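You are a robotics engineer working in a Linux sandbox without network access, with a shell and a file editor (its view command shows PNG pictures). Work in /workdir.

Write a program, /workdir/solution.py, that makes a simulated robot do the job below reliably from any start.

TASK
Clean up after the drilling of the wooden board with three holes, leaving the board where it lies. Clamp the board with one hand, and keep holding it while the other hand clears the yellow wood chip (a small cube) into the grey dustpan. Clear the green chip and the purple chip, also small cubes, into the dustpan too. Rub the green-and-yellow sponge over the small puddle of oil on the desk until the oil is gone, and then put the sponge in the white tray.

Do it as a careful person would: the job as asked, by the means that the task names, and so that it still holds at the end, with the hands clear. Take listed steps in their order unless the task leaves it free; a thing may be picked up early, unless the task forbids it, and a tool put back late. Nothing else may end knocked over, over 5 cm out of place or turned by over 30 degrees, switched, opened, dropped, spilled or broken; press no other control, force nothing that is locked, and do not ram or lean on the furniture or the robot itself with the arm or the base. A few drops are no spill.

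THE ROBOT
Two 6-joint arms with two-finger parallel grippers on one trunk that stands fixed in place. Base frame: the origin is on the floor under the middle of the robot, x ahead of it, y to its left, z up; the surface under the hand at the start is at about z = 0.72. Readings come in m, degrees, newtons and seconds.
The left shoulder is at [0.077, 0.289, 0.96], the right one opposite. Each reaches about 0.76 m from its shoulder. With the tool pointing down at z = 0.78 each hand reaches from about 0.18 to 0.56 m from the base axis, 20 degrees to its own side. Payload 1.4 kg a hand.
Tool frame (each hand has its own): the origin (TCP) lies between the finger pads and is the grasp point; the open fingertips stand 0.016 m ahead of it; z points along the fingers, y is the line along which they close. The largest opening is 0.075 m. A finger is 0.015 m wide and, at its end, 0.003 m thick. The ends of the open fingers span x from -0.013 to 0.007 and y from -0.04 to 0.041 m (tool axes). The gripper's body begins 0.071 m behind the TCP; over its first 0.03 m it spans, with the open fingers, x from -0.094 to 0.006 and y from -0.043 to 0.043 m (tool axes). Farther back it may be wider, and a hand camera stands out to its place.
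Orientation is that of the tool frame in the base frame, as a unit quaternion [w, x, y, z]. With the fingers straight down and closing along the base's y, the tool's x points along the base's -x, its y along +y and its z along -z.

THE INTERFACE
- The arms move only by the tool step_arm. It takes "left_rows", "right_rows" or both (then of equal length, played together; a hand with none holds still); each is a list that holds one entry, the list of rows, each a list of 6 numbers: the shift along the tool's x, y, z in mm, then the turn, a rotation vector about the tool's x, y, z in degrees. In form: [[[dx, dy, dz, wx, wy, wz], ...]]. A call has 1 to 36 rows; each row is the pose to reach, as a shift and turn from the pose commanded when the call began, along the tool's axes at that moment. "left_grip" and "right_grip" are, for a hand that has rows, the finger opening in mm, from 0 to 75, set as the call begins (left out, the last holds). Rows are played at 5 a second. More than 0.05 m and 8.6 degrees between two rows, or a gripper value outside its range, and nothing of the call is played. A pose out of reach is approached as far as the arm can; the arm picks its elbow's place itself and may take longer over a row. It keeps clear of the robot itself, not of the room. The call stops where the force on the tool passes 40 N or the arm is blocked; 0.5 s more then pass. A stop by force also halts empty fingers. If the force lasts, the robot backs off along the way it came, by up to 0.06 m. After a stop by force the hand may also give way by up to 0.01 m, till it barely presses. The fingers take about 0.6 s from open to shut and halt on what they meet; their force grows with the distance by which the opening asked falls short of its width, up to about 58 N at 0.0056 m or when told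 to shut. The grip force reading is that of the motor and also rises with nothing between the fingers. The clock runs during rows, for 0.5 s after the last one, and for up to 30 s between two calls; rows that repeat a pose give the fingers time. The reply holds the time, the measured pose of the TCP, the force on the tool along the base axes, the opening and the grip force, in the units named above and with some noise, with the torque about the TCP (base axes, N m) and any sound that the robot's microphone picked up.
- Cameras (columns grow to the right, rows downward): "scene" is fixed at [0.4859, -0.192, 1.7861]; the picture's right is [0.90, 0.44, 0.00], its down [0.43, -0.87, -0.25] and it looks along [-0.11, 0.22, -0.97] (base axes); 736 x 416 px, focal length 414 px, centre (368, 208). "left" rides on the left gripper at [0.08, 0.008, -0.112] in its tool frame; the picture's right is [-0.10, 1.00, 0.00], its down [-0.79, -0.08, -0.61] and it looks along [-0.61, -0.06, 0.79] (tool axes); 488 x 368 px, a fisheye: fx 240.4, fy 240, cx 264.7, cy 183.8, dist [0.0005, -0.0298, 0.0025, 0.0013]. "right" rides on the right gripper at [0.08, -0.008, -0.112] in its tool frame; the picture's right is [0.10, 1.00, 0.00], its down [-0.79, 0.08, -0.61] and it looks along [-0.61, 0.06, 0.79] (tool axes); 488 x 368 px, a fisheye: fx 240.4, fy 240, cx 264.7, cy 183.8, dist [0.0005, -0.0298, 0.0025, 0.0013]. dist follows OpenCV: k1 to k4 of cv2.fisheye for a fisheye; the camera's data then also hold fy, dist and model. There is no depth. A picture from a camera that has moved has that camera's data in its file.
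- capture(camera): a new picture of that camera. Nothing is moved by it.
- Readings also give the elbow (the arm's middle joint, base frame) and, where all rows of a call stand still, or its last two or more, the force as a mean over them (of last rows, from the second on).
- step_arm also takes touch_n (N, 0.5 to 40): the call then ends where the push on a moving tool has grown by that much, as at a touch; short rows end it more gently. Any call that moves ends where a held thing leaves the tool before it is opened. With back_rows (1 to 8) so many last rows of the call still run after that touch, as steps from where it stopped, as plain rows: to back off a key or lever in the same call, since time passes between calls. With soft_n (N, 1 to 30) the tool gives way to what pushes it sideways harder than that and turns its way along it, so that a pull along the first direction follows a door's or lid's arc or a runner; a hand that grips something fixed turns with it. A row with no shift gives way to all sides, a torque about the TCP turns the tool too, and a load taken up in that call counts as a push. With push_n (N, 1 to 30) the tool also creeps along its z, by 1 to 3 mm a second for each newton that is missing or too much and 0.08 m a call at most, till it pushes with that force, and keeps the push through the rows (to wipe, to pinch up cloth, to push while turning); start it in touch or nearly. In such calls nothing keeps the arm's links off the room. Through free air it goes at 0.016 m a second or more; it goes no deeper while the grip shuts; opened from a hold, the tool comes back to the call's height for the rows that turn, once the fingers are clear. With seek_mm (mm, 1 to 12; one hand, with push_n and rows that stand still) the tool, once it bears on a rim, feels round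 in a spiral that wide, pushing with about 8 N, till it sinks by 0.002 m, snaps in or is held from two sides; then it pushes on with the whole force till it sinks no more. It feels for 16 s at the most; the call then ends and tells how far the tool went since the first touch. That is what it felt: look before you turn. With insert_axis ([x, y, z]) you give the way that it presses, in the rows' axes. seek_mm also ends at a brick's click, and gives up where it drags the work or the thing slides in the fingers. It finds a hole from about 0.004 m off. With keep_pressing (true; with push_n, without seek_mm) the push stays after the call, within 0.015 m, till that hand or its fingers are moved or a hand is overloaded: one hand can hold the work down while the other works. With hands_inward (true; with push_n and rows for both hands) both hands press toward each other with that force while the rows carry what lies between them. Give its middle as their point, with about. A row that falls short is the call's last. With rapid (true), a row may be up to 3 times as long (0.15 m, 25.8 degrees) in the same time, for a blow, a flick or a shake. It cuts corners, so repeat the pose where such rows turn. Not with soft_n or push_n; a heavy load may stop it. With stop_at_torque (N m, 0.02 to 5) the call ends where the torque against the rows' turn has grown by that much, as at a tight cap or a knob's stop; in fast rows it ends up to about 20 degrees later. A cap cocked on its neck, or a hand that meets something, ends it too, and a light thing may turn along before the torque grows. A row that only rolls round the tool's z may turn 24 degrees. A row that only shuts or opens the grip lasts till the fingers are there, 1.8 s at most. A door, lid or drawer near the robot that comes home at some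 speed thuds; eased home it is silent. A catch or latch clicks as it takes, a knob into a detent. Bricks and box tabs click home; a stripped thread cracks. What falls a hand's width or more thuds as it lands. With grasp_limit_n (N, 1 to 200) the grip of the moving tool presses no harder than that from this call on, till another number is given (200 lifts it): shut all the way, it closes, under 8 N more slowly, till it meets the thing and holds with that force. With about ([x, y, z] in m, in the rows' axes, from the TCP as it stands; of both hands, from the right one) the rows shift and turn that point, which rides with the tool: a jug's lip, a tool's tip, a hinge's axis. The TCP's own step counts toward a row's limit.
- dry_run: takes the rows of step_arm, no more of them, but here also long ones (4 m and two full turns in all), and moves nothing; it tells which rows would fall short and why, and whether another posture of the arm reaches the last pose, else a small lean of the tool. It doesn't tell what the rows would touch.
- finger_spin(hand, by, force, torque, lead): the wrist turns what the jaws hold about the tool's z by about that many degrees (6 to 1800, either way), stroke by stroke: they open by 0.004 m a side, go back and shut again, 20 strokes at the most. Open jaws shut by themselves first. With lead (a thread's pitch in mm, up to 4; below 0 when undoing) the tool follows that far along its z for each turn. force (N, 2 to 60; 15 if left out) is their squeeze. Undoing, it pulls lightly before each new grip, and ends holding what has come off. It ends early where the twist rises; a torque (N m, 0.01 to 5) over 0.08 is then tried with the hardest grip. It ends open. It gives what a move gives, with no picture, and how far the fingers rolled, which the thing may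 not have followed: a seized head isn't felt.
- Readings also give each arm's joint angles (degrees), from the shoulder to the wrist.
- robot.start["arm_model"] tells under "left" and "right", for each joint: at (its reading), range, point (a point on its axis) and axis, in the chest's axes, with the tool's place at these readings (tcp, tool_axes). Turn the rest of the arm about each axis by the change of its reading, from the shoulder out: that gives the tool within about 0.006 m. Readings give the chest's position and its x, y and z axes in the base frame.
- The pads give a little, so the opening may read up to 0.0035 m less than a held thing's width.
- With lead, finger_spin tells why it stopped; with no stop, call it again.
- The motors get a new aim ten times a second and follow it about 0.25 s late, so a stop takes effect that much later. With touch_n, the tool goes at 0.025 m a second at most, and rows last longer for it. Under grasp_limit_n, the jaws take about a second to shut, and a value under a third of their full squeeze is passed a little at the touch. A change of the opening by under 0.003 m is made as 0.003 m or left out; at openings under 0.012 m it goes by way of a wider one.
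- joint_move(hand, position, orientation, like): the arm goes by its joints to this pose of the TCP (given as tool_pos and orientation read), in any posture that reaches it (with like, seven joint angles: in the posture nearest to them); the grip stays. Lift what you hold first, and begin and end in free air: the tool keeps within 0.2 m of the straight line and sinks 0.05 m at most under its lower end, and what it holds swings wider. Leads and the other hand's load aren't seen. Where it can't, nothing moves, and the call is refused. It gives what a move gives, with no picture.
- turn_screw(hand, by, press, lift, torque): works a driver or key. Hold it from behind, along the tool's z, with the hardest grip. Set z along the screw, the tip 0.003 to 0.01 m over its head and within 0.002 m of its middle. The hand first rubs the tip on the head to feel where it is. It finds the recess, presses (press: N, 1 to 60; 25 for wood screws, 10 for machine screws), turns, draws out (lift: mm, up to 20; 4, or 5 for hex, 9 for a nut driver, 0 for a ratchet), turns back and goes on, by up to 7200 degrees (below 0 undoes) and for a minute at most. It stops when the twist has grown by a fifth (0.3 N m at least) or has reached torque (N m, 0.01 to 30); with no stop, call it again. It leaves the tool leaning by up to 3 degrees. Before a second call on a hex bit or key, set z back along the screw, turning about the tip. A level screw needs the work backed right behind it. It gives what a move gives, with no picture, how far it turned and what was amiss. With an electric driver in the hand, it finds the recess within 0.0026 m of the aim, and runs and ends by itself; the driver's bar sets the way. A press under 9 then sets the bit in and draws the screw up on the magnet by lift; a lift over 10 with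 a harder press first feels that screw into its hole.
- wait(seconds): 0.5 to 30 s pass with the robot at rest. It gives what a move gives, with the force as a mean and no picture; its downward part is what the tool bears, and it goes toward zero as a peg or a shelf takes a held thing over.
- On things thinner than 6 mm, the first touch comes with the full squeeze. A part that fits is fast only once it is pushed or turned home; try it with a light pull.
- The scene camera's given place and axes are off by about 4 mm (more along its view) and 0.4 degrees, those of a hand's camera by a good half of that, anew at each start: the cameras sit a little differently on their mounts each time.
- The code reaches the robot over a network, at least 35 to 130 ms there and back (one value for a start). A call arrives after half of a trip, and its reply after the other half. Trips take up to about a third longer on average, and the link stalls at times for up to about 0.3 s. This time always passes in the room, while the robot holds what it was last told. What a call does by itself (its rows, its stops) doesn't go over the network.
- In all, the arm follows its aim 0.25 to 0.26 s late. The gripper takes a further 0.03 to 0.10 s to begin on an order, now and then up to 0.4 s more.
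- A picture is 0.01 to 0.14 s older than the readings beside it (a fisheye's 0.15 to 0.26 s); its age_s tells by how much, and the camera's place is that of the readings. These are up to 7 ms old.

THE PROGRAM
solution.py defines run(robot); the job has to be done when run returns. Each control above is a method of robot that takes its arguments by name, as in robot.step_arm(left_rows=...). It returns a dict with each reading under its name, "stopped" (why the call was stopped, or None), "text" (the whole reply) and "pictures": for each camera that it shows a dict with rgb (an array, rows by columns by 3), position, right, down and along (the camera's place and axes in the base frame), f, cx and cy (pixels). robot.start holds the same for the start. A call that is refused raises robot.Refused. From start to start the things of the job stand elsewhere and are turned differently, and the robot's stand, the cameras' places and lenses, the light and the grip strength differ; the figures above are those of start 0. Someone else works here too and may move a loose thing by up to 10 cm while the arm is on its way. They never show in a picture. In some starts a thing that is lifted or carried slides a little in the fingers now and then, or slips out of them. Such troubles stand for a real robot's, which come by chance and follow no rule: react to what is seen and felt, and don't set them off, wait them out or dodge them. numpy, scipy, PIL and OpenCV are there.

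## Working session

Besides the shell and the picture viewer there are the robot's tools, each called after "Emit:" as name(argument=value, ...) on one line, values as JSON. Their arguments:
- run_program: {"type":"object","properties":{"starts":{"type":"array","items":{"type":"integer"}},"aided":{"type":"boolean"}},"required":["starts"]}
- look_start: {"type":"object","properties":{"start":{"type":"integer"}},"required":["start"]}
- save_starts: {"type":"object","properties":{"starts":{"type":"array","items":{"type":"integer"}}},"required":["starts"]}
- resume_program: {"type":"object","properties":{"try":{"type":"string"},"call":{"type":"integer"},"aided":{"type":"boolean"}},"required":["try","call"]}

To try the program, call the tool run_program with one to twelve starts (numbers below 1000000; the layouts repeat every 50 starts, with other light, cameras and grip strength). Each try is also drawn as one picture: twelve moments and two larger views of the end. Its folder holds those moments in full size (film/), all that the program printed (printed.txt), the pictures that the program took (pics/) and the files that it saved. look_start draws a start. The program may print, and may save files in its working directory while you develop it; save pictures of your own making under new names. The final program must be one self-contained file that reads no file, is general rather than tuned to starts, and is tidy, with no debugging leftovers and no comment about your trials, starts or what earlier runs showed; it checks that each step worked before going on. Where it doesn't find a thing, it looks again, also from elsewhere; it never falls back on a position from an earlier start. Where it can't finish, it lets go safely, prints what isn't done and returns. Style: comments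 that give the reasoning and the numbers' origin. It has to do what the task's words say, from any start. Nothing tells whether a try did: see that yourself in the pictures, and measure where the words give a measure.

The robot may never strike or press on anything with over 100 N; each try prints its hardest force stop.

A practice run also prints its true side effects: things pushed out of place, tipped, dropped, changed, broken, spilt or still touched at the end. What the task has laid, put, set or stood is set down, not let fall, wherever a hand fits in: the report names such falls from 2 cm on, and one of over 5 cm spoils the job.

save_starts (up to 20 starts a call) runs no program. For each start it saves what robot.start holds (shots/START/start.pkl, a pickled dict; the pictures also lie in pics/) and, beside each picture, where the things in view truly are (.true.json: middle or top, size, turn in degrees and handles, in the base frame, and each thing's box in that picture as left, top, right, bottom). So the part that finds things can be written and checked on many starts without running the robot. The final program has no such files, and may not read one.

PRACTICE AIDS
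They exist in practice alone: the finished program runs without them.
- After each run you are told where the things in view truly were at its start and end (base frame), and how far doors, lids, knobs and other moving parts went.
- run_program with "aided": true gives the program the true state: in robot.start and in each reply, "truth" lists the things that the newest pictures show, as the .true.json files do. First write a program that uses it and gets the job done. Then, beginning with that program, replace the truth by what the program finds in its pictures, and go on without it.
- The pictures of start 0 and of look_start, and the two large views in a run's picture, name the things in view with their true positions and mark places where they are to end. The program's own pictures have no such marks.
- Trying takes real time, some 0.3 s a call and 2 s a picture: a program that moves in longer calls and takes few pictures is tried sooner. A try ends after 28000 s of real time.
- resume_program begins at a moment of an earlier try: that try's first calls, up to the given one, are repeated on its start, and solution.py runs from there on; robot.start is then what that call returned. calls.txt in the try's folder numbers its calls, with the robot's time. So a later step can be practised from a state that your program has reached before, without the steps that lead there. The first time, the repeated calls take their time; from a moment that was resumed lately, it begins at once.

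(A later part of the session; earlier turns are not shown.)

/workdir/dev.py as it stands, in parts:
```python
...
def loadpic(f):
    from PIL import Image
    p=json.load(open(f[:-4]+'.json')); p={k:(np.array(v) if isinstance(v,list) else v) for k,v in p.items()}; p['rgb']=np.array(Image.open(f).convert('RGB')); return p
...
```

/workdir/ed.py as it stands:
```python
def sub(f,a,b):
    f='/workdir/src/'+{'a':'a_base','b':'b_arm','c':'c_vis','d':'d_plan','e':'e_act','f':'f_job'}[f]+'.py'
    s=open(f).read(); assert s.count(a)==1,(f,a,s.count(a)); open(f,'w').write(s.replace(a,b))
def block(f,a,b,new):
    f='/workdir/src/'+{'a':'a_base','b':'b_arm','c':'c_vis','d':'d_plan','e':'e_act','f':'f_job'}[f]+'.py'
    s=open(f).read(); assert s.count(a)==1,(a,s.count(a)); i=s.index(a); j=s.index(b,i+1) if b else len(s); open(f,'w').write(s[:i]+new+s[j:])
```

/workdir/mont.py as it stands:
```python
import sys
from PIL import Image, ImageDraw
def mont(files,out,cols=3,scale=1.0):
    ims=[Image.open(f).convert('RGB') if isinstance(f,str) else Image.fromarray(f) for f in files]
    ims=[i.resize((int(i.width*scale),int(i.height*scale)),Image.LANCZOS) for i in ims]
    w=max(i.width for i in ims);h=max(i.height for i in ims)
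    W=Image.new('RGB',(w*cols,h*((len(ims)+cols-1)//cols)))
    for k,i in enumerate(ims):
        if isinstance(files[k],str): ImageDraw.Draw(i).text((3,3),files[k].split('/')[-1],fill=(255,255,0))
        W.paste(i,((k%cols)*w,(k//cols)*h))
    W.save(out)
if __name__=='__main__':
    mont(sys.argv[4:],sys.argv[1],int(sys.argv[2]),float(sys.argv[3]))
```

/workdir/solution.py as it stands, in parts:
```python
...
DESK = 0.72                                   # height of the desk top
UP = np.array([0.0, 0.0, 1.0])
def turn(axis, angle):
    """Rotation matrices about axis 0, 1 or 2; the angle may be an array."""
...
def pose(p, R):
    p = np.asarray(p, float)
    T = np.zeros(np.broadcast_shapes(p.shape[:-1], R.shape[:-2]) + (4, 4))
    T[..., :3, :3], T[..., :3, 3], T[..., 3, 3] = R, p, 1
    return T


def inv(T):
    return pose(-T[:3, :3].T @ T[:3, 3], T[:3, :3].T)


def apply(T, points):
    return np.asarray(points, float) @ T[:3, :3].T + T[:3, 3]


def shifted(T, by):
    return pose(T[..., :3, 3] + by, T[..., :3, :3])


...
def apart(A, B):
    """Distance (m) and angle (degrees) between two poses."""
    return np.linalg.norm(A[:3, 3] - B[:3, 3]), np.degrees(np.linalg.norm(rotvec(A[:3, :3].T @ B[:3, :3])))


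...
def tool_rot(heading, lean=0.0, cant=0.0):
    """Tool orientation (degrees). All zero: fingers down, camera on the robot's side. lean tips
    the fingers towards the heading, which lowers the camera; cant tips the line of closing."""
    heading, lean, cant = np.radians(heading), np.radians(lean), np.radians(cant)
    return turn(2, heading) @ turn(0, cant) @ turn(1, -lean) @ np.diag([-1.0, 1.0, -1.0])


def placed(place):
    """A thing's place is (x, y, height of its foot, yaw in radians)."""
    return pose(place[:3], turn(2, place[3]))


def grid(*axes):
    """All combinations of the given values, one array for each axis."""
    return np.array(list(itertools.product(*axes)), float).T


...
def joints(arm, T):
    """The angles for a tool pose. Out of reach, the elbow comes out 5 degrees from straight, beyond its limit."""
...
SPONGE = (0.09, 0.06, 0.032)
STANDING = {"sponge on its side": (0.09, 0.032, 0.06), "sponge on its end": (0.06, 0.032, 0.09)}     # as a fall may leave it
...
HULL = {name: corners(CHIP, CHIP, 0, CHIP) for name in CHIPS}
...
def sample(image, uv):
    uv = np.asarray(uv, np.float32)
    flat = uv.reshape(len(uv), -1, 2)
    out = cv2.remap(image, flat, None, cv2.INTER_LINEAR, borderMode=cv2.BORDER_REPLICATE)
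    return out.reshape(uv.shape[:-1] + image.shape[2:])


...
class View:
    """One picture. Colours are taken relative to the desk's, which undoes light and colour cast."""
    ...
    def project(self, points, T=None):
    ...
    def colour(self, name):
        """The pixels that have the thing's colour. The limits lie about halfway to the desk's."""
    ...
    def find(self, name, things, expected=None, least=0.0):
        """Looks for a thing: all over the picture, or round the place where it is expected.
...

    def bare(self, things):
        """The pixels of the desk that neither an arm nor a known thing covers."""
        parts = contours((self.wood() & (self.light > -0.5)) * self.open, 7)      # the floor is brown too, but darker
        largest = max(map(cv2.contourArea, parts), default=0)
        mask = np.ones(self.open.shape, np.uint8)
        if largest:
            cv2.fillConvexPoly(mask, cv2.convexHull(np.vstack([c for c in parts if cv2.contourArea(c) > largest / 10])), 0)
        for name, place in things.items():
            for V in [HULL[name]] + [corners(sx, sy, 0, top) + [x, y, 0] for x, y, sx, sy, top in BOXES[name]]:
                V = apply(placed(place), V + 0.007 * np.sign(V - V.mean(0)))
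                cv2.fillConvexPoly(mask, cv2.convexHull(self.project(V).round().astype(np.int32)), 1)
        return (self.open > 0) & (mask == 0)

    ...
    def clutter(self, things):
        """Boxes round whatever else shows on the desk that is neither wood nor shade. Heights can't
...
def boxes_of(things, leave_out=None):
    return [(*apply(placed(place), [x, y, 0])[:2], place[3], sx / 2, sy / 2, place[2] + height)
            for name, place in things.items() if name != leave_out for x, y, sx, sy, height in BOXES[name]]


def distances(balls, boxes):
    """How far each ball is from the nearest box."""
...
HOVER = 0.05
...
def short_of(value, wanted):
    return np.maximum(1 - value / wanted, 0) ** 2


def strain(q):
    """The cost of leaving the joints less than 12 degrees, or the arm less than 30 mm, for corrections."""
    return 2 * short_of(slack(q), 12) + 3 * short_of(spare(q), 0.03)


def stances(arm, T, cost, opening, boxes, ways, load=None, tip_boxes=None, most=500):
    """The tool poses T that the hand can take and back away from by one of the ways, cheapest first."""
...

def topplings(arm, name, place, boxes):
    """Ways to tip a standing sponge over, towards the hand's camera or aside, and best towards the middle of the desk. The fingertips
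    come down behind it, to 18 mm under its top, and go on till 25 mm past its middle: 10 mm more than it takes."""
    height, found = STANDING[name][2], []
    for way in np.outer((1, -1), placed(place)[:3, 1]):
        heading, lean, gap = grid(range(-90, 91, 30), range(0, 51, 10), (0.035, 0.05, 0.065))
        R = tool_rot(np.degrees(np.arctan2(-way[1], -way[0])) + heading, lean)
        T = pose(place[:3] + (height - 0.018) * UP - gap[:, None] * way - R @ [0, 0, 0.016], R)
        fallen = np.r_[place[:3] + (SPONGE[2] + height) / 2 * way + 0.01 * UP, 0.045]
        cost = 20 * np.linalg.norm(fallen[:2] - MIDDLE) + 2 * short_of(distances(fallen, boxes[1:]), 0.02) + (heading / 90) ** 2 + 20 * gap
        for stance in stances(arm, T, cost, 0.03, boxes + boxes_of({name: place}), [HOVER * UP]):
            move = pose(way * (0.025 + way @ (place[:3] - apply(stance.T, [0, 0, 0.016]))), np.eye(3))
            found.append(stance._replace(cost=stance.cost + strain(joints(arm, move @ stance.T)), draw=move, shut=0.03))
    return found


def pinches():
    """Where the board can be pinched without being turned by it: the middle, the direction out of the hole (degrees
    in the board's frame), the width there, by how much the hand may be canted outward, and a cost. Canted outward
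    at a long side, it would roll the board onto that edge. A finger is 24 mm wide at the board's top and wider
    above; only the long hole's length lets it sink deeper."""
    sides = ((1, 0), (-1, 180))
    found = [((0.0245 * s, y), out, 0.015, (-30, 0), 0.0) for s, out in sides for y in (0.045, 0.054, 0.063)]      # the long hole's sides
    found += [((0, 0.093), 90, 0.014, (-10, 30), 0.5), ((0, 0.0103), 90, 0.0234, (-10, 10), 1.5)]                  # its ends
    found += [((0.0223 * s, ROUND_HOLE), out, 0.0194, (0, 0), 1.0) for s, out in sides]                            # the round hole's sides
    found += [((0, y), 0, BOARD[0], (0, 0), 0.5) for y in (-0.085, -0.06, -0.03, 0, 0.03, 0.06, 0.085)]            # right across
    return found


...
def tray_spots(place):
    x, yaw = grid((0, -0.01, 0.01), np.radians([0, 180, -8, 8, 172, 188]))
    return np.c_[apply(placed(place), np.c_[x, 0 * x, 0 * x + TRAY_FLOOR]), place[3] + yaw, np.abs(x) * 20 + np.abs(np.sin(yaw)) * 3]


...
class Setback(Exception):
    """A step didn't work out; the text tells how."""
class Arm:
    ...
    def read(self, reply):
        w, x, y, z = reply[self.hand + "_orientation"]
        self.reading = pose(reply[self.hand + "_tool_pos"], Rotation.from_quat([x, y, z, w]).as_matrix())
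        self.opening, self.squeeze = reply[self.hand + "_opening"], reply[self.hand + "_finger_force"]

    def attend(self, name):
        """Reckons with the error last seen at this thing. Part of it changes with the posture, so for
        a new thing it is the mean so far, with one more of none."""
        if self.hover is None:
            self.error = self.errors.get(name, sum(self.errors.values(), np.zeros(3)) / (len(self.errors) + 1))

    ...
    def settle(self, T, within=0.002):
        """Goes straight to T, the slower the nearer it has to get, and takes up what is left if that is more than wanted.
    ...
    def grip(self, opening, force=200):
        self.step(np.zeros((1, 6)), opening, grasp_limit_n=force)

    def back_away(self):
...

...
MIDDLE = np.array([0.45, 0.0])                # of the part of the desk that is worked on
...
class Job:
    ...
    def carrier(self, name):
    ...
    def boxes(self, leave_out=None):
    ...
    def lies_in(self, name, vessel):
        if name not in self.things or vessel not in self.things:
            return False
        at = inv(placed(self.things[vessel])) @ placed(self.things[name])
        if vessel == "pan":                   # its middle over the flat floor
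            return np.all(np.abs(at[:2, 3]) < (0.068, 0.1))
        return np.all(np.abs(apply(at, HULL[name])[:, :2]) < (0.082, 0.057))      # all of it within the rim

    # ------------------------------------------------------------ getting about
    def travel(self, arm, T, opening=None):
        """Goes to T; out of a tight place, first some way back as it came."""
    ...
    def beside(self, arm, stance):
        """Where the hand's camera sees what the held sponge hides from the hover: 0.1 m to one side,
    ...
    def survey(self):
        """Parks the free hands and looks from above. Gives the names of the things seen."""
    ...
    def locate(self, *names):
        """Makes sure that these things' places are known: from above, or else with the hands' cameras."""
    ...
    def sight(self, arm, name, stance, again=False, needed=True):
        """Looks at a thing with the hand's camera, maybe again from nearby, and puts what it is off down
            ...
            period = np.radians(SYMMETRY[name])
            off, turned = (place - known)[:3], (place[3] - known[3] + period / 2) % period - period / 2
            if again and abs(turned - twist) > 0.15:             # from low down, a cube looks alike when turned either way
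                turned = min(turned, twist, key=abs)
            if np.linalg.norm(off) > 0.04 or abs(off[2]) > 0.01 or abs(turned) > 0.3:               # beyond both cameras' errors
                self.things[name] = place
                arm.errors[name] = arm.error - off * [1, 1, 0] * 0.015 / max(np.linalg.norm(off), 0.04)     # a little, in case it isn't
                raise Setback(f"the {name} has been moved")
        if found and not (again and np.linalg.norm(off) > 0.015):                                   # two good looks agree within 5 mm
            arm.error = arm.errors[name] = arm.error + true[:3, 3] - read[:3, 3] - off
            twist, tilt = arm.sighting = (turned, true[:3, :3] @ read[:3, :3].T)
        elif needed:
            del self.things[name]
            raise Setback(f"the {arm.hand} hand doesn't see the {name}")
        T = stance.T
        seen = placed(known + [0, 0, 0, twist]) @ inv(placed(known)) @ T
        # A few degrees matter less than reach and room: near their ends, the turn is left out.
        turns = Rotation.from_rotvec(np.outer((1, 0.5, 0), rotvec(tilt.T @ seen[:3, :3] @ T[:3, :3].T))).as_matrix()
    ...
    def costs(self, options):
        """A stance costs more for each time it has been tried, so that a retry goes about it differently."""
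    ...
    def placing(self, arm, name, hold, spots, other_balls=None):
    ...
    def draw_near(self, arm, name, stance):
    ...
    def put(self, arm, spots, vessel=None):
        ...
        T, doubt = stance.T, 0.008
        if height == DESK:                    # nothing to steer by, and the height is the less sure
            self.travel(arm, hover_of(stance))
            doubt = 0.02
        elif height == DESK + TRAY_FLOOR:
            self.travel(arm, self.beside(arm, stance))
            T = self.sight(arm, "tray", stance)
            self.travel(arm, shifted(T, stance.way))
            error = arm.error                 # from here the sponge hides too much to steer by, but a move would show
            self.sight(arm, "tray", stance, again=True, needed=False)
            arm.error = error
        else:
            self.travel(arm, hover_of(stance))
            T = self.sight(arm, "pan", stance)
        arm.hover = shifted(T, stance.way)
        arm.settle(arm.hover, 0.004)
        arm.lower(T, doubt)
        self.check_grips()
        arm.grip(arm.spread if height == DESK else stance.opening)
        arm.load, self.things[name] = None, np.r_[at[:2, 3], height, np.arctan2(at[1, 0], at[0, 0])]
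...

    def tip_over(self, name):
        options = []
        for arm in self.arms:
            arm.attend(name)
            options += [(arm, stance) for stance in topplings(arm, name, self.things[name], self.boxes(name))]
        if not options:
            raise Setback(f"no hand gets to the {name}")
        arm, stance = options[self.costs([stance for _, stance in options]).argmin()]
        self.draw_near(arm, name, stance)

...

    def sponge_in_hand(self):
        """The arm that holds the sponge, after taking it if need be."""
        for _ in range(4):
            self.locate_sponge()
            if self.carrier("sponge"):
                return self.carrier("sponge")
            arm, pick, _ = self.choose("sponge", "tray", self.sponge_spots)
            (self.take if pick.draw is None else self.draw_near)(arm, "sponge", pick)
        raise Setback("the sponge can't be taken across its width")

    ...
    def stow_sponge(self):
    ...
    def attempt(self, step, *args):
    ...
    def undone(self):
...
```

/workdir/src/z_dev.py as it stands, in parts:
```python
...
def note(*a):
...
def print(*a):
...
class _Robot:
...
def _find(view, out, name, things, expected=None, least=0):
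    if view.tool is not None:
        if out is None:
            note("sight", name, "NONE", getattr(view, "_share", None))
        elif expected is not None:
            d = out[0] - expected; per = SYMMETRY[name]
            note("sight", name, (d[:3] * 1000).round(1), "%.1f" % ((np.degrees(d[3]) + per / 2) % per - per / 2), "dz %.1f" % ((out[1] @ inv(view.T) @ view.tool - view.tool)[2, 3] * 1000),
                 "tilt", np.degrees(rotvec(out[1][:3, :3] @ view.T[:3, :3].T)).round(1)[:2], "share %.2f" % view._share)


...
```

```bash
cd /workdir; export OMP_NUM_THREADS=1 OPENBLAS_NUM_THREADS=1; python - <<'E'
from ed import *
sub('c','''    def bare(self, things):''','''    def overhang(self, tray):
        """If the sponge leans on the tray's white rim: the middle of the covered part, and that of the sponge.
        The rim is 7 mm wide; it is probed every 5 mm along its length, on three lines 2 mm apart."""
        along, across = np.arange(-14, 15) * 0.005, np.arange(-9, 10) * 0.005
        rim = np.vstack([grid(along, (-0.056, 0.056), [0.032]).T, grid((-0.08, 0.08), across, [0.032]).T])
        uv = self.project(apply(placed(tray), rim[:, None] * [[s, s, 1] for s in (0.965, 1, 1.035)]))
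        sponge = (self.colour("sponge") | self.colour("foam")) * self.open
        covered = rim[(sample(sponge, uv).max(1) > 0.5) & (sample(self.pale * self.open, uv).max(1) < 0.5)]
        if len(covered) < 3:
            return None
        point = apply(placed(tray), covered.mean(0))
        near = point + grid(*[np.arange(-20, 21) * 0.004] * 2, [0]).T
        return point, np.average(near, 0, sample(sponge, self.project(near)) + 1e-9)

    def bare(self, things):''')
block('d','def topplings(','def pinches(','''def pushes(arm, end, way, runs, boxes, cost=0.0):
    """Ways to push something along the level way, towards the hand's camera or aside.
    The fingertips come down one of the runs short of the end, and go on to it."""
    heading, lean, run = grid(range(-90, 91, 30), range(0, 51, 10), runs)
    R = tool_rot(np.degrees(np.arctan2(-way[1], -way[0])) + heading, lean)
    T = pose(end - run[:, None] * way - R @ [0, 0, 0.016], R)
    found = []
    for stance in stances(arm, T, cost + (heading / 90) ** 2 + 20 * run, 0.03, boxes, [HOVER * UP]):
        move = pose(way * (way @ (end - apply(stance.T, [0, 0, 0.016]))), np.eye(3))
        found.append(stance._replace(cost=stance.cost + strain(joints(arm, move @ stance.T)), draw=move, shut=0.03))
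    return found


def topplings(arm, name, place, boxes):
    """Ways to tip a standing sponge over, best towards the middle of the desk. It is pushed 18 mm under
    its top till 25 mm past its middle: 10 mm more than it takes."""
    height, found = STANDING[name][2], []
    for way in np.outer((1, -1), placed(place)[:3, 1]):
        fallen = np.r_[place[:3] + (SPONGE[2] + height) / 2 * way + 0.01 * UP, 0.045]
        cost = 20 * np.linalg.norm(fallen[:2] - MIDDLE) + 2 * short_of(distances(fallen, boxes[1:]), 0.02)
        end = place[:3] + (height - 0.018) * UP + 0.025 * way
        found += pushes(arm, end, way, (0.06, 0.075, 0.09), boxes + boxes_of({name: place}), cost)
    return found


def nudges(arm, tray, point, middle, boxes):
    """Ways to push the sponge off this point of the tray's rim, to the side where its middle is, and in doubt inward.
    The fingertips keep 8 mm over the rim, so they pass over the sponge once it lies flat."""
    way = (middle - point + 0.1 * (tray[:3] - point)) * [1, 1, 0]
    way /= np.linalg.norm(way)
    sponge = (*middle[:2], np.arctan2(way[1], way[0]), 0.05, 0.05, DESK + 0.07)      # as far and high as it can reach
    return pushes(arm, point + 0.03 * way + 0.008 * UP, way, (0.08, 0.095, 0.11), boxes + [sponge])


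''')
block('f','    def tip_over(self, name):','    def sponge_in_hand(self):','''    def push(self, name, ways, *where):
        """Makes the cheapest push that ways(arm, *where, boxes) offers either arm, steered by the named thing."""
        options = []
        for arm in self.arms:
            arm.attend(name)
            options += [(arm, stance) for stance in ways(arm, *where, self.boxes())]
        if not options:
            raise Setback("no hand has a way to lay the sponge flat")
        arm, stance = options[self.costs([stance for _, stance in options]).argmin()]
        self.draw_near(arm, name, stance)

    def lay_sponge_flat(self):
        """A fall or a bad aim may have left it leaning on the tray's rim, or standing on an edge."""
        self.things = {name: place for name, place in self.things.items() if name not in STANDING}
        finds = {name: self.scene.find(name, self.things, least=2.0) for name in ("sponge", *STANDING)}
        name = max(finds, key=lambda name: finds[name][2] if finds[name] else 0)
        if self.on_rim():
            self.things.pop("sponge", None)
            self.push("tray", nudges, self.things["tray"], *self.on_rim())
        elif name in STANDING:
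            self.things.pop("sponge", None)
            self.things[name] = finds[name][0]
            self.clutter = self.scene.clutter(self.things)
            self.push(name, topplings, name, self.things[name])

    def locate_sponge(self):
        """Finds the sponge and the tray."""
        if self.setbacks and not self.carrier("sponge"):
            self.lay_sponge_flat()
        self.locate("sponge", "tray")
        if self.on_rim():
            raise Setback("the sponge leans on the tray's rim")

''')
sub('d','boxes + boxes_of({name: place}), cost)','boxes, cost)')
sub('d','''        cost = 20 * np.linalg.norm(fallen[:2] - MIDDLE) + 2 * short_of(distances(fallen, boxes[1:]), 0.02)
''','''        cost = 20 * np.linalg.norm(fallen[:2] - MIDDLE) + 2 * short_of(distances(fallen, boxes[1:]), 0.02)
''')
sub('d','(0.06, 0.075, 0.09), boxes, cost)','(0.06, 0.075, 0.09), boxes + boxes_of({name: place}), cost)')
sub('f','for stance in ways(arm, *where, self.boxes())]','for stance in ways(arm, *where)]')
sub('f','that ways(arm, *where, boxes) offers','that ways(arm, *where) offers')
sub('f','nudges, self.things["tray"], *self.on_rim())','nudges, self.things["tray"], *self.on_rim(), self.boxes())')
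sub('f','topplings, name, self.things[name])','topplings, name, self.things[name], self.boxes(name))')
sub('f','''        return np.all(np.abs(apply(at, HULL[name])[:, :2]) < (0.082, 0.057))      # all of it within the rim
''','''        return np.all(np.abs(apply(at, HULL[name])[:, :2]) < (0.082, 0.057)) and not self.on_rim()      # all of it within the rim

    def on_rim(self):
        return "tray" in self.things and not self.carrier("sponge") and self.scene.overhang(self.things["tray"])
''')
sub('f','''            error = arm.error                 # from here the sponge hides too much to steer by, but a move would show
            self.sight(arm, "tray", stance, again=True, needed=False)
            arm.error = error
''','''            T = self.sight(arm, "tray", stance, again=True, needed=False)          # from here the sponge may hide too much
''')
sub('f','''        if found and not (again and np.linalg.norm(off) > 0.015):                                   # two good looks agree within 5 mm
''','''        # Two good looks agree within 5 mm. Only the tray is large enough for a plain second look to overrule the first.
        if found and (not again or np.linalg.norm(off) < 0.015 or name == "tray" and found[2] > 2.2):
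''')
E
sed -i 's/"share %.2f" % view._share)/"share %.2f" % view._share, "rate %.2f" % out[2])/' src/z_dev.py
cat > t101.py <<'E'
import sys,glob
for f in ('a_base','b_arm','c_vis','d_plan'): exec(open(f'src/{f}.py').read())
exec(open('dev.py').read())
n=0
for d,f,tray,*_ in pickle.load(open('rim.pkl','rb')):
    for g in (f,sorted(glob.glob(d+'/pics/*scene.png'))[1]):
        o=View(loadpic(g)).overhang(tray);n+=1
        if o: print(g,[apply(inv(placed(tray)),p) for p in o])
print(n)
E
python t101.py; grep -n "^MIDDLE" src/*.py
cat > devsrc/rim.py <<'E'


# ---- DEV ONLY: sets the sponge on the tray's rim, then lets the program go on
def run(robot):
    job = Job(_Robot(robot))
    rng = np.random.default_rng(int(np.asarray(robot.start["pictures"]["scene"]["rgb"]).sum()))
    job.wiped = True
    job.attempt(job.survey)
    job.attempt(job.sponge_in_hand)
    arm = job.carrier("sponge")
    job.survey()
    tray = job.things["tray"]
    stance = job.placing(arm, "sponge", arm.hold, tray_spots(tray))
    job.travel(arm, job.beside(arm, stance))
    T = job.sight(arm, "tray", stance)
    offs = [(0, .035), (0, .045), (0.055, 0), (0.045, .035), (0, 0.07)]
    o = np.r_[offs[rng.integers(len(offs))], 0]
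    o = min([turn(2, tray[3]) @ (o * [i, j, 1]) for i in (1, -1) for j in (1, -1)], key=lambda v: np.linalg.norm((tray[:3] + v)[:2] - MIDDLE) + 0.05 * rng.random())
    print("RIM", (turn(2, -tray[3]) @ o).round(3))
    T = shifted(T, o + 0.034 * UP)
    job.travel(arm, shifted(T, stance.way)); arm.hover = shifted(T, stance.way)
    arm.settle(T)
    arm.grip(0.075); arm.load = None; arm.back_away()
    def first():
        if not job.setbacks:
            raise Setback("dropped")
        note("ONRIM", job.on_rim())
        job.stow_sponge()
    job.attempt(first)
    job.attempt(job.free_hands)
    print(job.undone()[3:])
E
cat src/*.py devsrc/rim.py > solution.py
```

```text
306
src/f_job.py:7:MIDDLE = np.array([0.45, 0.0])                # of the part of the desk that is worked on
```

Emit:
run_program(starts=[1246,958,960,962,964,966])

```text
start 1246: the program ran to its end; ended at 85 s after 60 calls; force stops 0; side effects: none; picture: runs/068_start1246/film.png
truly, at the start (base frame, m): fitting board middle [0.493, -0.141, 0.733], turned -116.0 degrees; yellow block middle [0.43, -0.111, 0.761], turned -71.0 degrees; dustpan top [0.518, 0.132, 0.725], turned -168.0 degrees; green block middle [0.218, -0.019, 0.735], turned -175.0 degrees; purple block middle [0.631, -0.056, 0.735], turned 121.0 degrees; sponge middle [0.513, -0.292, 0.736]; tray top [0.281, -0.357, 0.724], turned 159.0 degrees; dustpan middle [0.555, 0.14, 0.752], turned -168.0 degrees; sorting tray middle [0.281, -0.357, 0.736], turned 159.0 degrees
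truly, at the end (base frame, m): fitting board middle [0.493, -0.141, 0.733], turned -116.0 degrees; yellow block middle [0.43, -0.111, 0.761], turned -71.0 degrees; dustpan top [0.518, 0.132, 0.725], turned -168.0 degrees; green block middle [0.218, -0.019, 0.735], turned -175.0 degrees; purple block middle [0.631, -0.056, 0.735], turned 121.0 degrees; sponge middle [0.289, -0.337, 0.74]; tray top [0.285, -0.35, 0.724], turned 161.0 degrees; sorting tray middle [0.285, -0.35, 0.736], turned 161.0 degrees; USB cable middle [0.261, 0.61, 0.722]; ream of paper middle [0.57, 0.52, 0.746], turned 170.0 degrees
truly, parts that move: top black filing cabinet drawer slides from 0 (shut) to 415 (open) mm: 0 at the start, 0 to 0 on the way, 0 at the end
RIM [ 0.   -0.07  0.  ]
Setback: dropped
[]

start 958: the program ran to its end; ended at 280 s after 164 calls; force stops 0; side effects: sponge is still touched; picture: runs/068_start958/film.png
truly, at the start (base frame, m): fitting board middle [0.512, -0.035, 0.733], turned -134.0 degrees; yellow block middle [0.462, 0.014, 0.761], turned -89.0 degrees; dustpan top [0.441, 0.297, 0.725], turned -168.0 degrees; green block middle [0.274, 0.07, 0.735], turned 120.0 degrees; purple block middle [0.631, 0.11, 0.735], turned 31.0 degrees; sponge middle [0.418, -0.277, 0.736]; tray top [0.276, -0.191, 0.724], turned 0.0 degrees; sorting tray middle [0.276, -0.191, 0.736], turned 0.0 degrees; dustpan middle [0.478, 0.305, 0.752], turned -168.0 degrees; eraser middle [0.7, 0.0, 0.726], turned 180.0 degrees
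truly, at the end (base frame, m): fitting board middle [0.512, -0.035, 0.733], turned -134.0 degrees; yellow block middle [0.462, 0.014, 0.761], turned -89.0 degrees; dustpan top [0.441, 0.297, 0.725], turned -168.0 degrees; green block middle [0.274, 0.07, 0.735], turned 120.0 degrees; purple block middle [0.631, 0.11, 0.735], turned 31.0 degrees; sponge middle [0.238, -0.449, 0.944]; tray top [0.271, -0.2, 0.724], turned -2.0 degrees; dustpan middle [0.478, 0.305, 0.752], turned -168.0 degrees; sorting tray middle [0.271, -0.2, 0.736], turned -2.0 degrees; ream of paper middle [0.57, 0.62, 0.746], turned 170.0 degrees
truly, parts that move: top black filing cabinet drawer slides from 0 (shut) to 415 (open) mm: 0 at the start, 0 to 0 on the way, 0 at the end; pedestal top drawer slides from 0 (shut) to 400 (open) mm: 0 at the start, 0 to 0 on the way, 0 at the end
RIM [0.045 0.035 0.   ]
Setback: dropped
Setback: the right hand doesn't see the tray
Setback: the sponge is nowhere to be seen
["the sponge isn't in the tray"]

start 960: the program ran to its end; ended at 106 s after 56 calls; force stops 0; side effects: none; picture: runs/068_start960/film.png
truly, at the start (base frame, m): fitting board middle [0.459, -0.069, 0.733], turned 178.0 degrees; yellow block middle [0.462, 0.001, 0.761], turned -137.0 degrees; dustpan top [0.515, 0.19, 0.725], turned -90.0 degrees; green block middle [0.292, -0.003, 0.735], turned -161.0 degrees; purple block middle [0.6, -0.083, 0.735], turned 0.0 degrees; sponge middle [0.521, -0.256, 0.736]; tray top [0.382, -0.307, 0.724], turned -95.0 degrees; sorting tray middle [0.382, -0.307, 0.736], turned -95.0 degrees; dustpan middle [0.515, 0.228, 0.752], turned -90.0 degrees
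truly, at the end (base frame, m): fitting board middle [0.459, -0.069, 0.733], turned 178.0 degrees; yellow block middle [0.462, 0.001, 0.761], turned -137.0 degrees; dustpan top [0.515, 0.19, 0.725], turned -90.0 degrees; green block middle [0.292, -0.003, 0.735], turned -161.0 degrees; purple block middle [0.6, -0.083, 0.735], turned 0.0 degrees; sponge middle [0.42, -0.263, 0.768]; tray top [0.382, -0.307, 0.724], turned -95.0 degrees; sorting tray middle [0.382, -0.307, 0.736], turned -95.0 degrees; USB cable middle [0.311, 0.66, 0.722]; USB cable connector middle [0.316, 0.67, 0.723], turned 0.0 degrees; ream of paper middle [0.62, 0.57, 0.746], turned 170.0 degrees; dustpan middle [0.515, 0.228, 0.752], turned -90.0 degrees
truly, parts that move: top black filing cabinet drawer slides from 0 (shut) to 415 (open) mm: 0 at the start, 0 to 0 on the way, 0 at the end; pedestal top drawer slides from 0 (shut) to 400 (open) mm: 0 at the start, 0 to 0 on the way, 0 at the end
RIM [ 0.045 -0.035  0.   ]
Setback: dropped
Setback: the right hand doesn't see the tray
["the sponge isn't in the tray"]

start 962: the program ran to its end; ended at 60 s after 37 calls; force stops 0; side effects: none; picture: runs/068_start962/film.png
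truly, at the start (base frame, m): fitting board middle [0.53, -0.043, 0.733], turned 36.0 degrees; yellow block middle [0.571, -0.1, 0.761], turned 81.0 degrees; dustpan top [0.497, 0.214, 0.725], turned 4.0 degrees; green block middle [0.346, -0.001, 0.735], turned -101.0 degrees; purple block middle [0.659, -0.031, 0.735], turned 13.0 degrees; sponge middle [0.534, -0.309, 0.736]; tray top [0.365, -0.254, 0.724], turned -89.0 degrees; sorting tray middle [0.365, -0.254, 0.736], turned -89.0 degrees; dustpan middle [0.459, 0.211, 0.752], turned 4.0 degrees
truly, at the end (base frame, m): fitting board middle [0.53, -0.043, 0.733], turned 36.0 degrees; yellow block middle [0.571, -0.1, 0.761], turned 81.0 degrees; dustpan top [0.497, 0.214, 0.725], turned 4.0 degrees; green block middle [0.346, -0.001, 0.735], turned -101.0 degrees; purple block middle [0.659, -0.031, 0.735], turned 13.0 degrees; sponge middle [0.372, -0.25, 0.74]; tray top [0.365, -0.254, 0.724], turned -89.0 degrees; USB cable middle [0.311, 0.66, 0.722]; USB cable connector middle [0.316, 0.67, 0.723], turned 0.0 degrees; sorting tray middle [0.365, -0.254, 0.736], turned -89.0 degrees; dustpan middle [0.459, 0.211, 0.752], turned 4.0 degrees; ream of paper middle [0.62, 0.57, 0.746], turned 170.0 degrees
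truly, parts that move: top black filing cabinet drawer slides from 0 (shut) to 415 (open) mm: 0 at the start, 0 to 0 on the way, 0 at the end
RIM [-0.    -0.045  0.   ]
Setback: dropped
[]

start 964: the program ran to its end; ended at 61 s after 38 calls; force stops 0; side effects: none; picture: runs/068_start964/film.png
truly, at the start (base frame, m): fitting board middle [0.47, -0.039, 0.733], turned 177.0 degrees; yellow block middle [0.474, 0.031, 0.761], turned -138.0 degrees; dustpan top [0.443, 0.247, 0.725], turned -166.0 degrees; green block middle [0.295, 0.02, 0.735], turned 83.0 degrees; purple block middle [0.603, 0.027, 0.735], turned 3.0 degrees; sponge middle [0.618, -0.273, 0.736]; tray top [0.332, -0.258, 0.724], turned 42.0 degrees; sorting tray middle [0.332, -0.258, 0.736], turned 42.0 degrees; dustpan middle [0.48, 0.256, 0.752], turned -166.0 degrees
truly, at the end (base frame, m): fitting board middle [0.47, -0.039, 0.733], turned 177.0 degrees; yellow block middle [0.474, 0.031, 0.761], turned -138.0 degrees; dustpan top [0.443, 0.247, 0.725], turned -166.0 degrees; green block middle [0.295, 0.02, 0.735], turned 83.0 degrees; purple block middle [0.603, 0.027, 0.735], turned 3.0 degrees; sponge middle [0.329, -0.255, 0.74]; tray top [0.332, -0.258, 0.724], turned 42.0 degrees; USB cable middle [0.311, 0.66, 0.722]; USB cable connector middle [0.316, 0.67, 0.723], turned 0.0 degrees; sorting tray middle [0.332, -0.258, 0.736], turned 42.0 degrees; dustpan middle [0.48, 0.256, 0.752], turned -166.0 degrees; ream of paper middle [0.62, 0.57, 0.746], turned 170.0 degrees
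truly, parts that move: top black filing cabinet drawer slides from 0 (shut) to 415 (open) mm: 0 at the start, 0 to 0 on the way, 0 at the end; pedestal top drawer slides from 0 (shut) to 400 (open) mm: 0 at the start, 0 to 0 on the way, 0 at the end
RIM [0.055 0.    0.   ]
Setback: dropped
[]

start 966: the program ran to its end; ended at 42 s after 25 calls; force stops 0; side effects: sponge was let fall 3 cm into its place; picture: runs/068_start966/film.png
truly, at the start (base frame, m): fitting board middle [0.48, 0.01, 0.733], turned 180.0 degrees; yellow block middle [0.48, 0.08, 0.761], turned -135.0 degrees; dustpan top [0.48, 0.25, 0.725], turned 0.0 degrees; green block middle [0.396, 0.049, 0.735], turned -146.0 degrees; purple block middle [0.639, -0.033, 0.735], turned 95.0 degrees; sponge middle [0.487, -0.18, 0.736]; tray top [0.333, -0.181, 0.724], turned -23.0 degrees; sorting tray middle [0.333, -0.181, 0.736], turned -23.0 degrees; dustpan middle [0.442, 0.25, 0.752], turned 0.0 degrees
truly, at the end (base frame, m): fitting board middle [0.48, 0.01, 0.733], turned 180.0 degrees; yellow block middle [0.48, 0.08, 0.761], turned -135.0 degrees; dustpan top [0.48, 0.25, 0.725], turned 0.0 degrees; green block middle [0.396, 0.049, 0.735], turned -146.0 degrees; purple block middle [0.639, -0.033, 0.735], turned 95.0 degrees; sponge middle [0.331, -0.177, 0.74]; tray top [0.333, -0.181, 0.724], turned -23.0 degrees; USB cable middle [0.311, 0.71, 0.722]; USB cable connector middle [0.316, 0.72, 0.723], turned 0.0 degrees; sorting tray middle [0.333, -0.181, 0.736], turned -23.0 degrees; dustpan middle [0.442, 0.25, 0.752], turned 0.0 degrees; USB cable connector middle [0.257, 0.768, 0.723], turned 180.0 degrees; ream of paper middle [0.62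, 0.62, 0.746], turned 170.0 degrees
RIM [-0.    -0.035  0.   ]
Setback: dropped
[]
```

```bash
cd /workdir; export OMP_NUM_THREADS=1 OPENBLAS_NUM_THREADS=1; for n in 958 960 1246 962 964; do echo == $n; awk '/^## RIM/{f=1} f' runs/068_start$n/log.txt | grep -E "^##|ONRIM|^sight|DRAWN|arrived" | cut -c1-130 | head -9; done; python - <<'E'
import sys,glob
for f in ('a_base','b_arm','c_vis','d_plan'): exec(open(f'src/{f}.py').read())
exec(open('dev.py').read())
for d,f,tray,*_ in pickle.load(open('rim.pkl','rb')):
    if '066_start1246' in d:
        v=View(loadpic(f));uv=v.project(apply(placed(tray),[[0,y,0.032] for y in np.arange(0.04,0.064,0.002)]+[[0,-y,0.032] for y in np.arange(0.04,0.064,0.002)]))
        for k in ('tint','red','blue','light'): print(k,sample(getattr(v,k).astype(np.float32),uv)[12:].round(1))
E
python mont.py v/m.png 4 0.62 $(ls runs/068_start958/pics/*right.png | sed -n '4,9p') $(ls runs/068_start960/pics/*right.png | tail -2)
```

```text
== 958
## RIM [0.045 0.035 0.   ]
## Setback: dropped
ONRIM (array([ 0.32988629, -0.13885335,  0.752     ]), array([ 0.32701637, -0.1511023 ,  0.752     ]))
sight tray NONE 0.8064516129032258
## Setback: the right hand doesn't see the tray
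ONRIM (array([ 0.32989133, -0.13890197,  0.752     ]), array([ 0.32696163, -0.15100421,  0.752     ]))
sight tray [-6.1 -0.8  0. ] -2.1 dz -1.5 tilt [-0.4 -0.4] share 0.63 rate 1.61
sight tray [-0.1 -1.1  0. ] -0.8 dz 0.4 tilt [-0.5  0. ] share 0.36 rate 1.44
arrived tray error [ 9. 16. -2.]
== 960
## RIM [ 0.045 -0.035  0.   ]
## Setback: dropped
ONRIM (array([ 0.4288513 , -0.25606898,  0.752     ]), array([ 0.41879399, -0.2643618 ,  0.752     ]))
sight tray NONE None
## Setback: the right hand doesn't see the tray
ONRIM (array([ 0.42872323, -0.25601872,  0.752     ]), array([ 0.41893785, -0.26442301,  0.752     ]))
sight tray NONE 0.6625381126290276
ONRIM (array([ 0.42882195, -0.25604692,  0.752     ]), array([ 0.41855751, -0.26402286,  0.752     ]))
sight tray NONE 0.9714285714285714
== 1246
## RIM [ 0.   -0.07  0.  ]
## Setback: dropped
ONRIM (array([ 0.31087514, -0.29560375,  0.752     ]), array([ 0.32413637, -0.26778712,  0.752     ]))
sight tray [  0.6 -20.4   0. ] -0.2 dz -1.6 tilt [0.9 3.5] share 0.55 rate 2.13
sight tray [-5.7  0.2  0. ] 0.2 dz 1.6 tilt [1.9 1.4] share 0.84 rate 2.26
sight tray [ 0.8 -0.2  0. ] 0.0 dz -1.7 tilt [0.5 0.3] share 0.81 rate 2.23
arrived tray error [15. 21. -0.]
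DRAWN tray [ 0.036  0.071 -0.   ]
sight sponge [3.1 2.5 0. ] 0.3 dz 4.3 tilt [-0.3  1.4] share 0.90 rate 2.53
== 962
## RIM [-0.    -0.045  0.   ]
## Setback: dropped
ONRIM (array([ 0.42555447, -0.25895907,  0.752     ]), array([ 0.40578433, -0.25801508,  0.752     ]))
sight tray [-1.2 -5.   0. ] 0.7 dz -0.8 tilt [-0.   0.2] share 0.70 rate 1.82
sight tray [-0.  -0.9  0. ] -0.3 dz -0.6 tilt [-0.1  0.2] share 0.72 rate 1.89
arrived tray error [ 7.  3. -3.]
DRAWN tray [-0.095  0.005 -0.   ]
## []
== 964
## RIM [0.055 0.    0.   ]
## Setback: dropped
ONRIM (array([ 0.40635034, -0.21172636,  0.752     ]), array([ 0.38039784, -0.23121114,  0.752     ]))
sight tray [ 0.6 12.5  0. ] -0.9 dz 2.9 tilt [-0.4  0.8] share 0.66 rate 1.73
sight tray [-1.8  1.5  0. ] 0.1 dz -0.5 tilt [-0.4  0.4] share 0.67 rate 1.73
sight tray [ 0.1 -0.5  0. ] 0.1 dz -2.1 tilt [-0.3  0.2] share 0.73 rate 1.70
arrived tray error [11. -2.  0.]
DRAWN tray [-0.065 -0.047 -0.   ]
## []
tint [-0.5 -0.5 -0.5 -0.5 -0.5 -0.5 -0.4 -0.3 -0.2 -0.1 -0.   0. ]
red [-0. -0. -0. -0. -0. -0. -0. -0. -0. -0. -0. -0.]
blue [-0.5 -0.5 -0.5 -0.5 -0.5 -0.5 -0.4 -0.3 -0.2 -0.1  0.   0. ]
light [-0.  -0.1 -0.1 -0.1 -0.1 -0.  -0.1 -0.1 -0.3 -0.3 -0.4 -0.4]
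```

View /workdir/v/m.png

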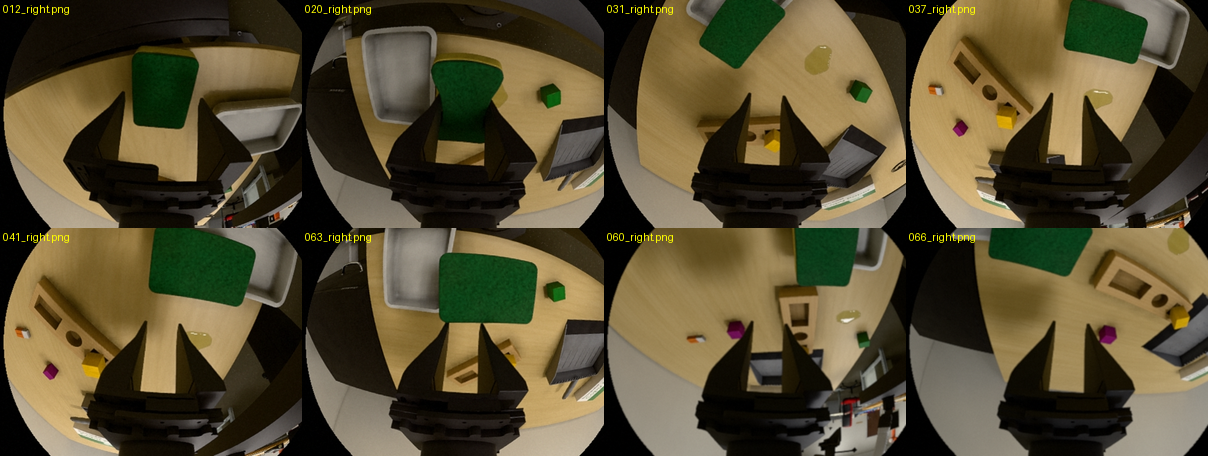

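```bash
cd /workdir; awk '/^arrived tray/{f=1} f' runs/068_start958/log.txt | grep -v capture | cut -c1-125 | head -24; python - <<'E'
import cv2,glob,numpy as np
fs=sorted(glob.glob('/workdir/runs/068_start958/pics/*right.png'))[8:12]
from mont import mont
mont(fs,'v/m.png',4,0.55)
E
```

```text
arrived tray error [ 9. 16. -2.]
  [36] 60.9 r n1 at [ 0.366 -0.087  0.776]  F [-1. -0.  2.] o 30.4 g 0.0 ['grasp_limit_n'] 
  [37] 64.9 r n16 at [ 0.321 -0.169  0.777] e [-0.4  1.3 -1.7] 0.2 F [ 2.  2. -1.] o 30.4 g 0.0  
  [38] 65.7 r n1 at [ 0.321 -0.169  0.777]  F [ 2.  2. -2.] o 30.4 g 0.0 ['grasp_limit_n'] 
DRAWN tray [-0.045 -0.084 -0.   ]
  [39] 67.4 r n5 at [ 0.32  -0.17   0.827] e [-1.3 -1.   0. ] 0.4 F [ 0.  1. -2.] o 30.4 g 0.1  
  [40] 72.0 r n19 at [ 0.275 -0.454  0.977] e [-3.8  0.2 -0.8] 0.6 F [ 0.  0. -2.] o 30.4 g 0.1  
survey boa(0.509 -0.025 0.720 225) pan(0.439 0.307 0.720 192) yel(0.460 0.024 0.746 87) gre(0.272 0.081 0.720 29) pur(0.630 0
  [42] 76.5 l n18 at [0.302 0.099 0.879] e [ 2.1 -1.3 -1. ] 0.6 F [-0.  0.  2.] o 75.0 g 0.0  
sight foam NONE None
sight sponge NONE None
  [44] 79.1 l n9 at [0.3   0.301 0.881] e [0.5 1.3 1.2] 0.7 F [ 3. -0.  0.] o 75.0 g 0.0  
sight foam NONE None
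sight sponge NONE None
  [46] 81.4 l n7 at [0.441 0.301 0.878] e [ 1.4  1.1 -2.1] 0.2 F [-5. -0. -1.] o 75.0 g 0.1  
sight foam NONE None
sight sponge NONE None
  [48] 84.0 l n9 at [0.438 0.099 0.885] e [-1.5 -1.1  4.7] 0.6 F [-6.  3. -1.] o 75.0 g 0.0  
sight foam NONE None
sight sponge NONE None
  [50] 89.1 l n21 at [0.268 0.47  0.979] e [-1.9  0.3 -1.4] 0.4 F [2. 1. 0.] o 75.0 g 0.0  
  [51] 93.2 r n17 at [ 0.3   -0.097  0.883] e [-0.3  3.   3.1] 0.5 F [ 2. -0.  0.] o 30.4 g 0.1  
sight foam NONE None
sight sponge NONE None
```

View /workdir/v/m.png

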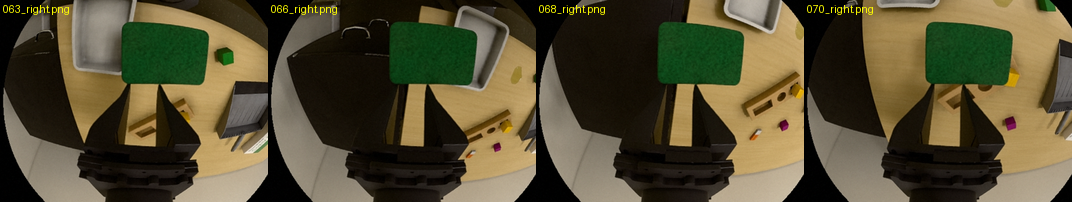

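```bash
cd /workdir; export OMP_NUM_THREADS=1 OPENBLAS_NUM_THREADS=1; python - <<'E'
from ed import *
sub('c','''        covered = rim[(sample(sponge, uv).max(1) > 0.5) & (sample(self.pale * self.open, uv).max(1) < 0.5)]
''','''        close = cv2.dilate(sponge, np.ones((5, 5), np.uint8))                      # its colour fades at its edge
        covered = rim[(sample(close * self.open, uv).min(1) > 0.5) & (sample(self.pale * self.open, uv).max(1) < 0.5)]
''')
sub('d','''def pushes(arm, end, way, runs, boxes, cost=0.0):
    """Ways to push something along the level way, towards the hand's camera or aside.
    The fingertips come down one of the runs short of the end, and go on to it."""
    heading, lean, run = grid(range(-90, 91, 30), range(0, 51, 10), runs)
''','''def pushes(arm, end, way, headings, runs, boxes, cost=0.0):
    """Ways to push something along the level way; at a heading of 0, that is towards the hand's camera.
    The fingertips come down one of the runs short of the end, and go on to it."""
    heading, lean, run = grid(headings, range(0, 51, 10), runs)
''')
sub('d','pushes(arm, end, way, (0.06,','pushes(arm, end, way, range(-90, 91, 30), (0.06,')
sub('d','''    The fingertips keep 8 mm over the rim, so they pass over the sponge once it lies flat."""''','''    A finger does it with its back, as its thin edge could stick in the foam; so the camera has the tray in view, too.
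    It keeps 8 mm over the rim, to pass over the sponge once that lies flat."""''')
sub('d','''pushes(arm, point + 0.03 * way + 0.008 * UP, way, (0.08, 0.095, 0.11), boxes + [sponge])''','''pushes(arm, point + 0.015 * way + 0.008 * UP, way, (-105, -90, -75, 75, 90, 105), (0.08, 0.095, 0.11), boxes + [sponge])''')
E
python t101.py; cat src/*.py devsrc/rim.py > solution.py
```

```text
runs/066_start1246/pics/160_scene.png [array([ 0.002, -0.056,  0.032]), array([ 0.003, -0.024,  0.032])]
runs/067_start1246/pics/164_scene.png [array([ 0.002, -0.056,  0.032]), array([ 0.001, -0.024,  0.032])]
306
```

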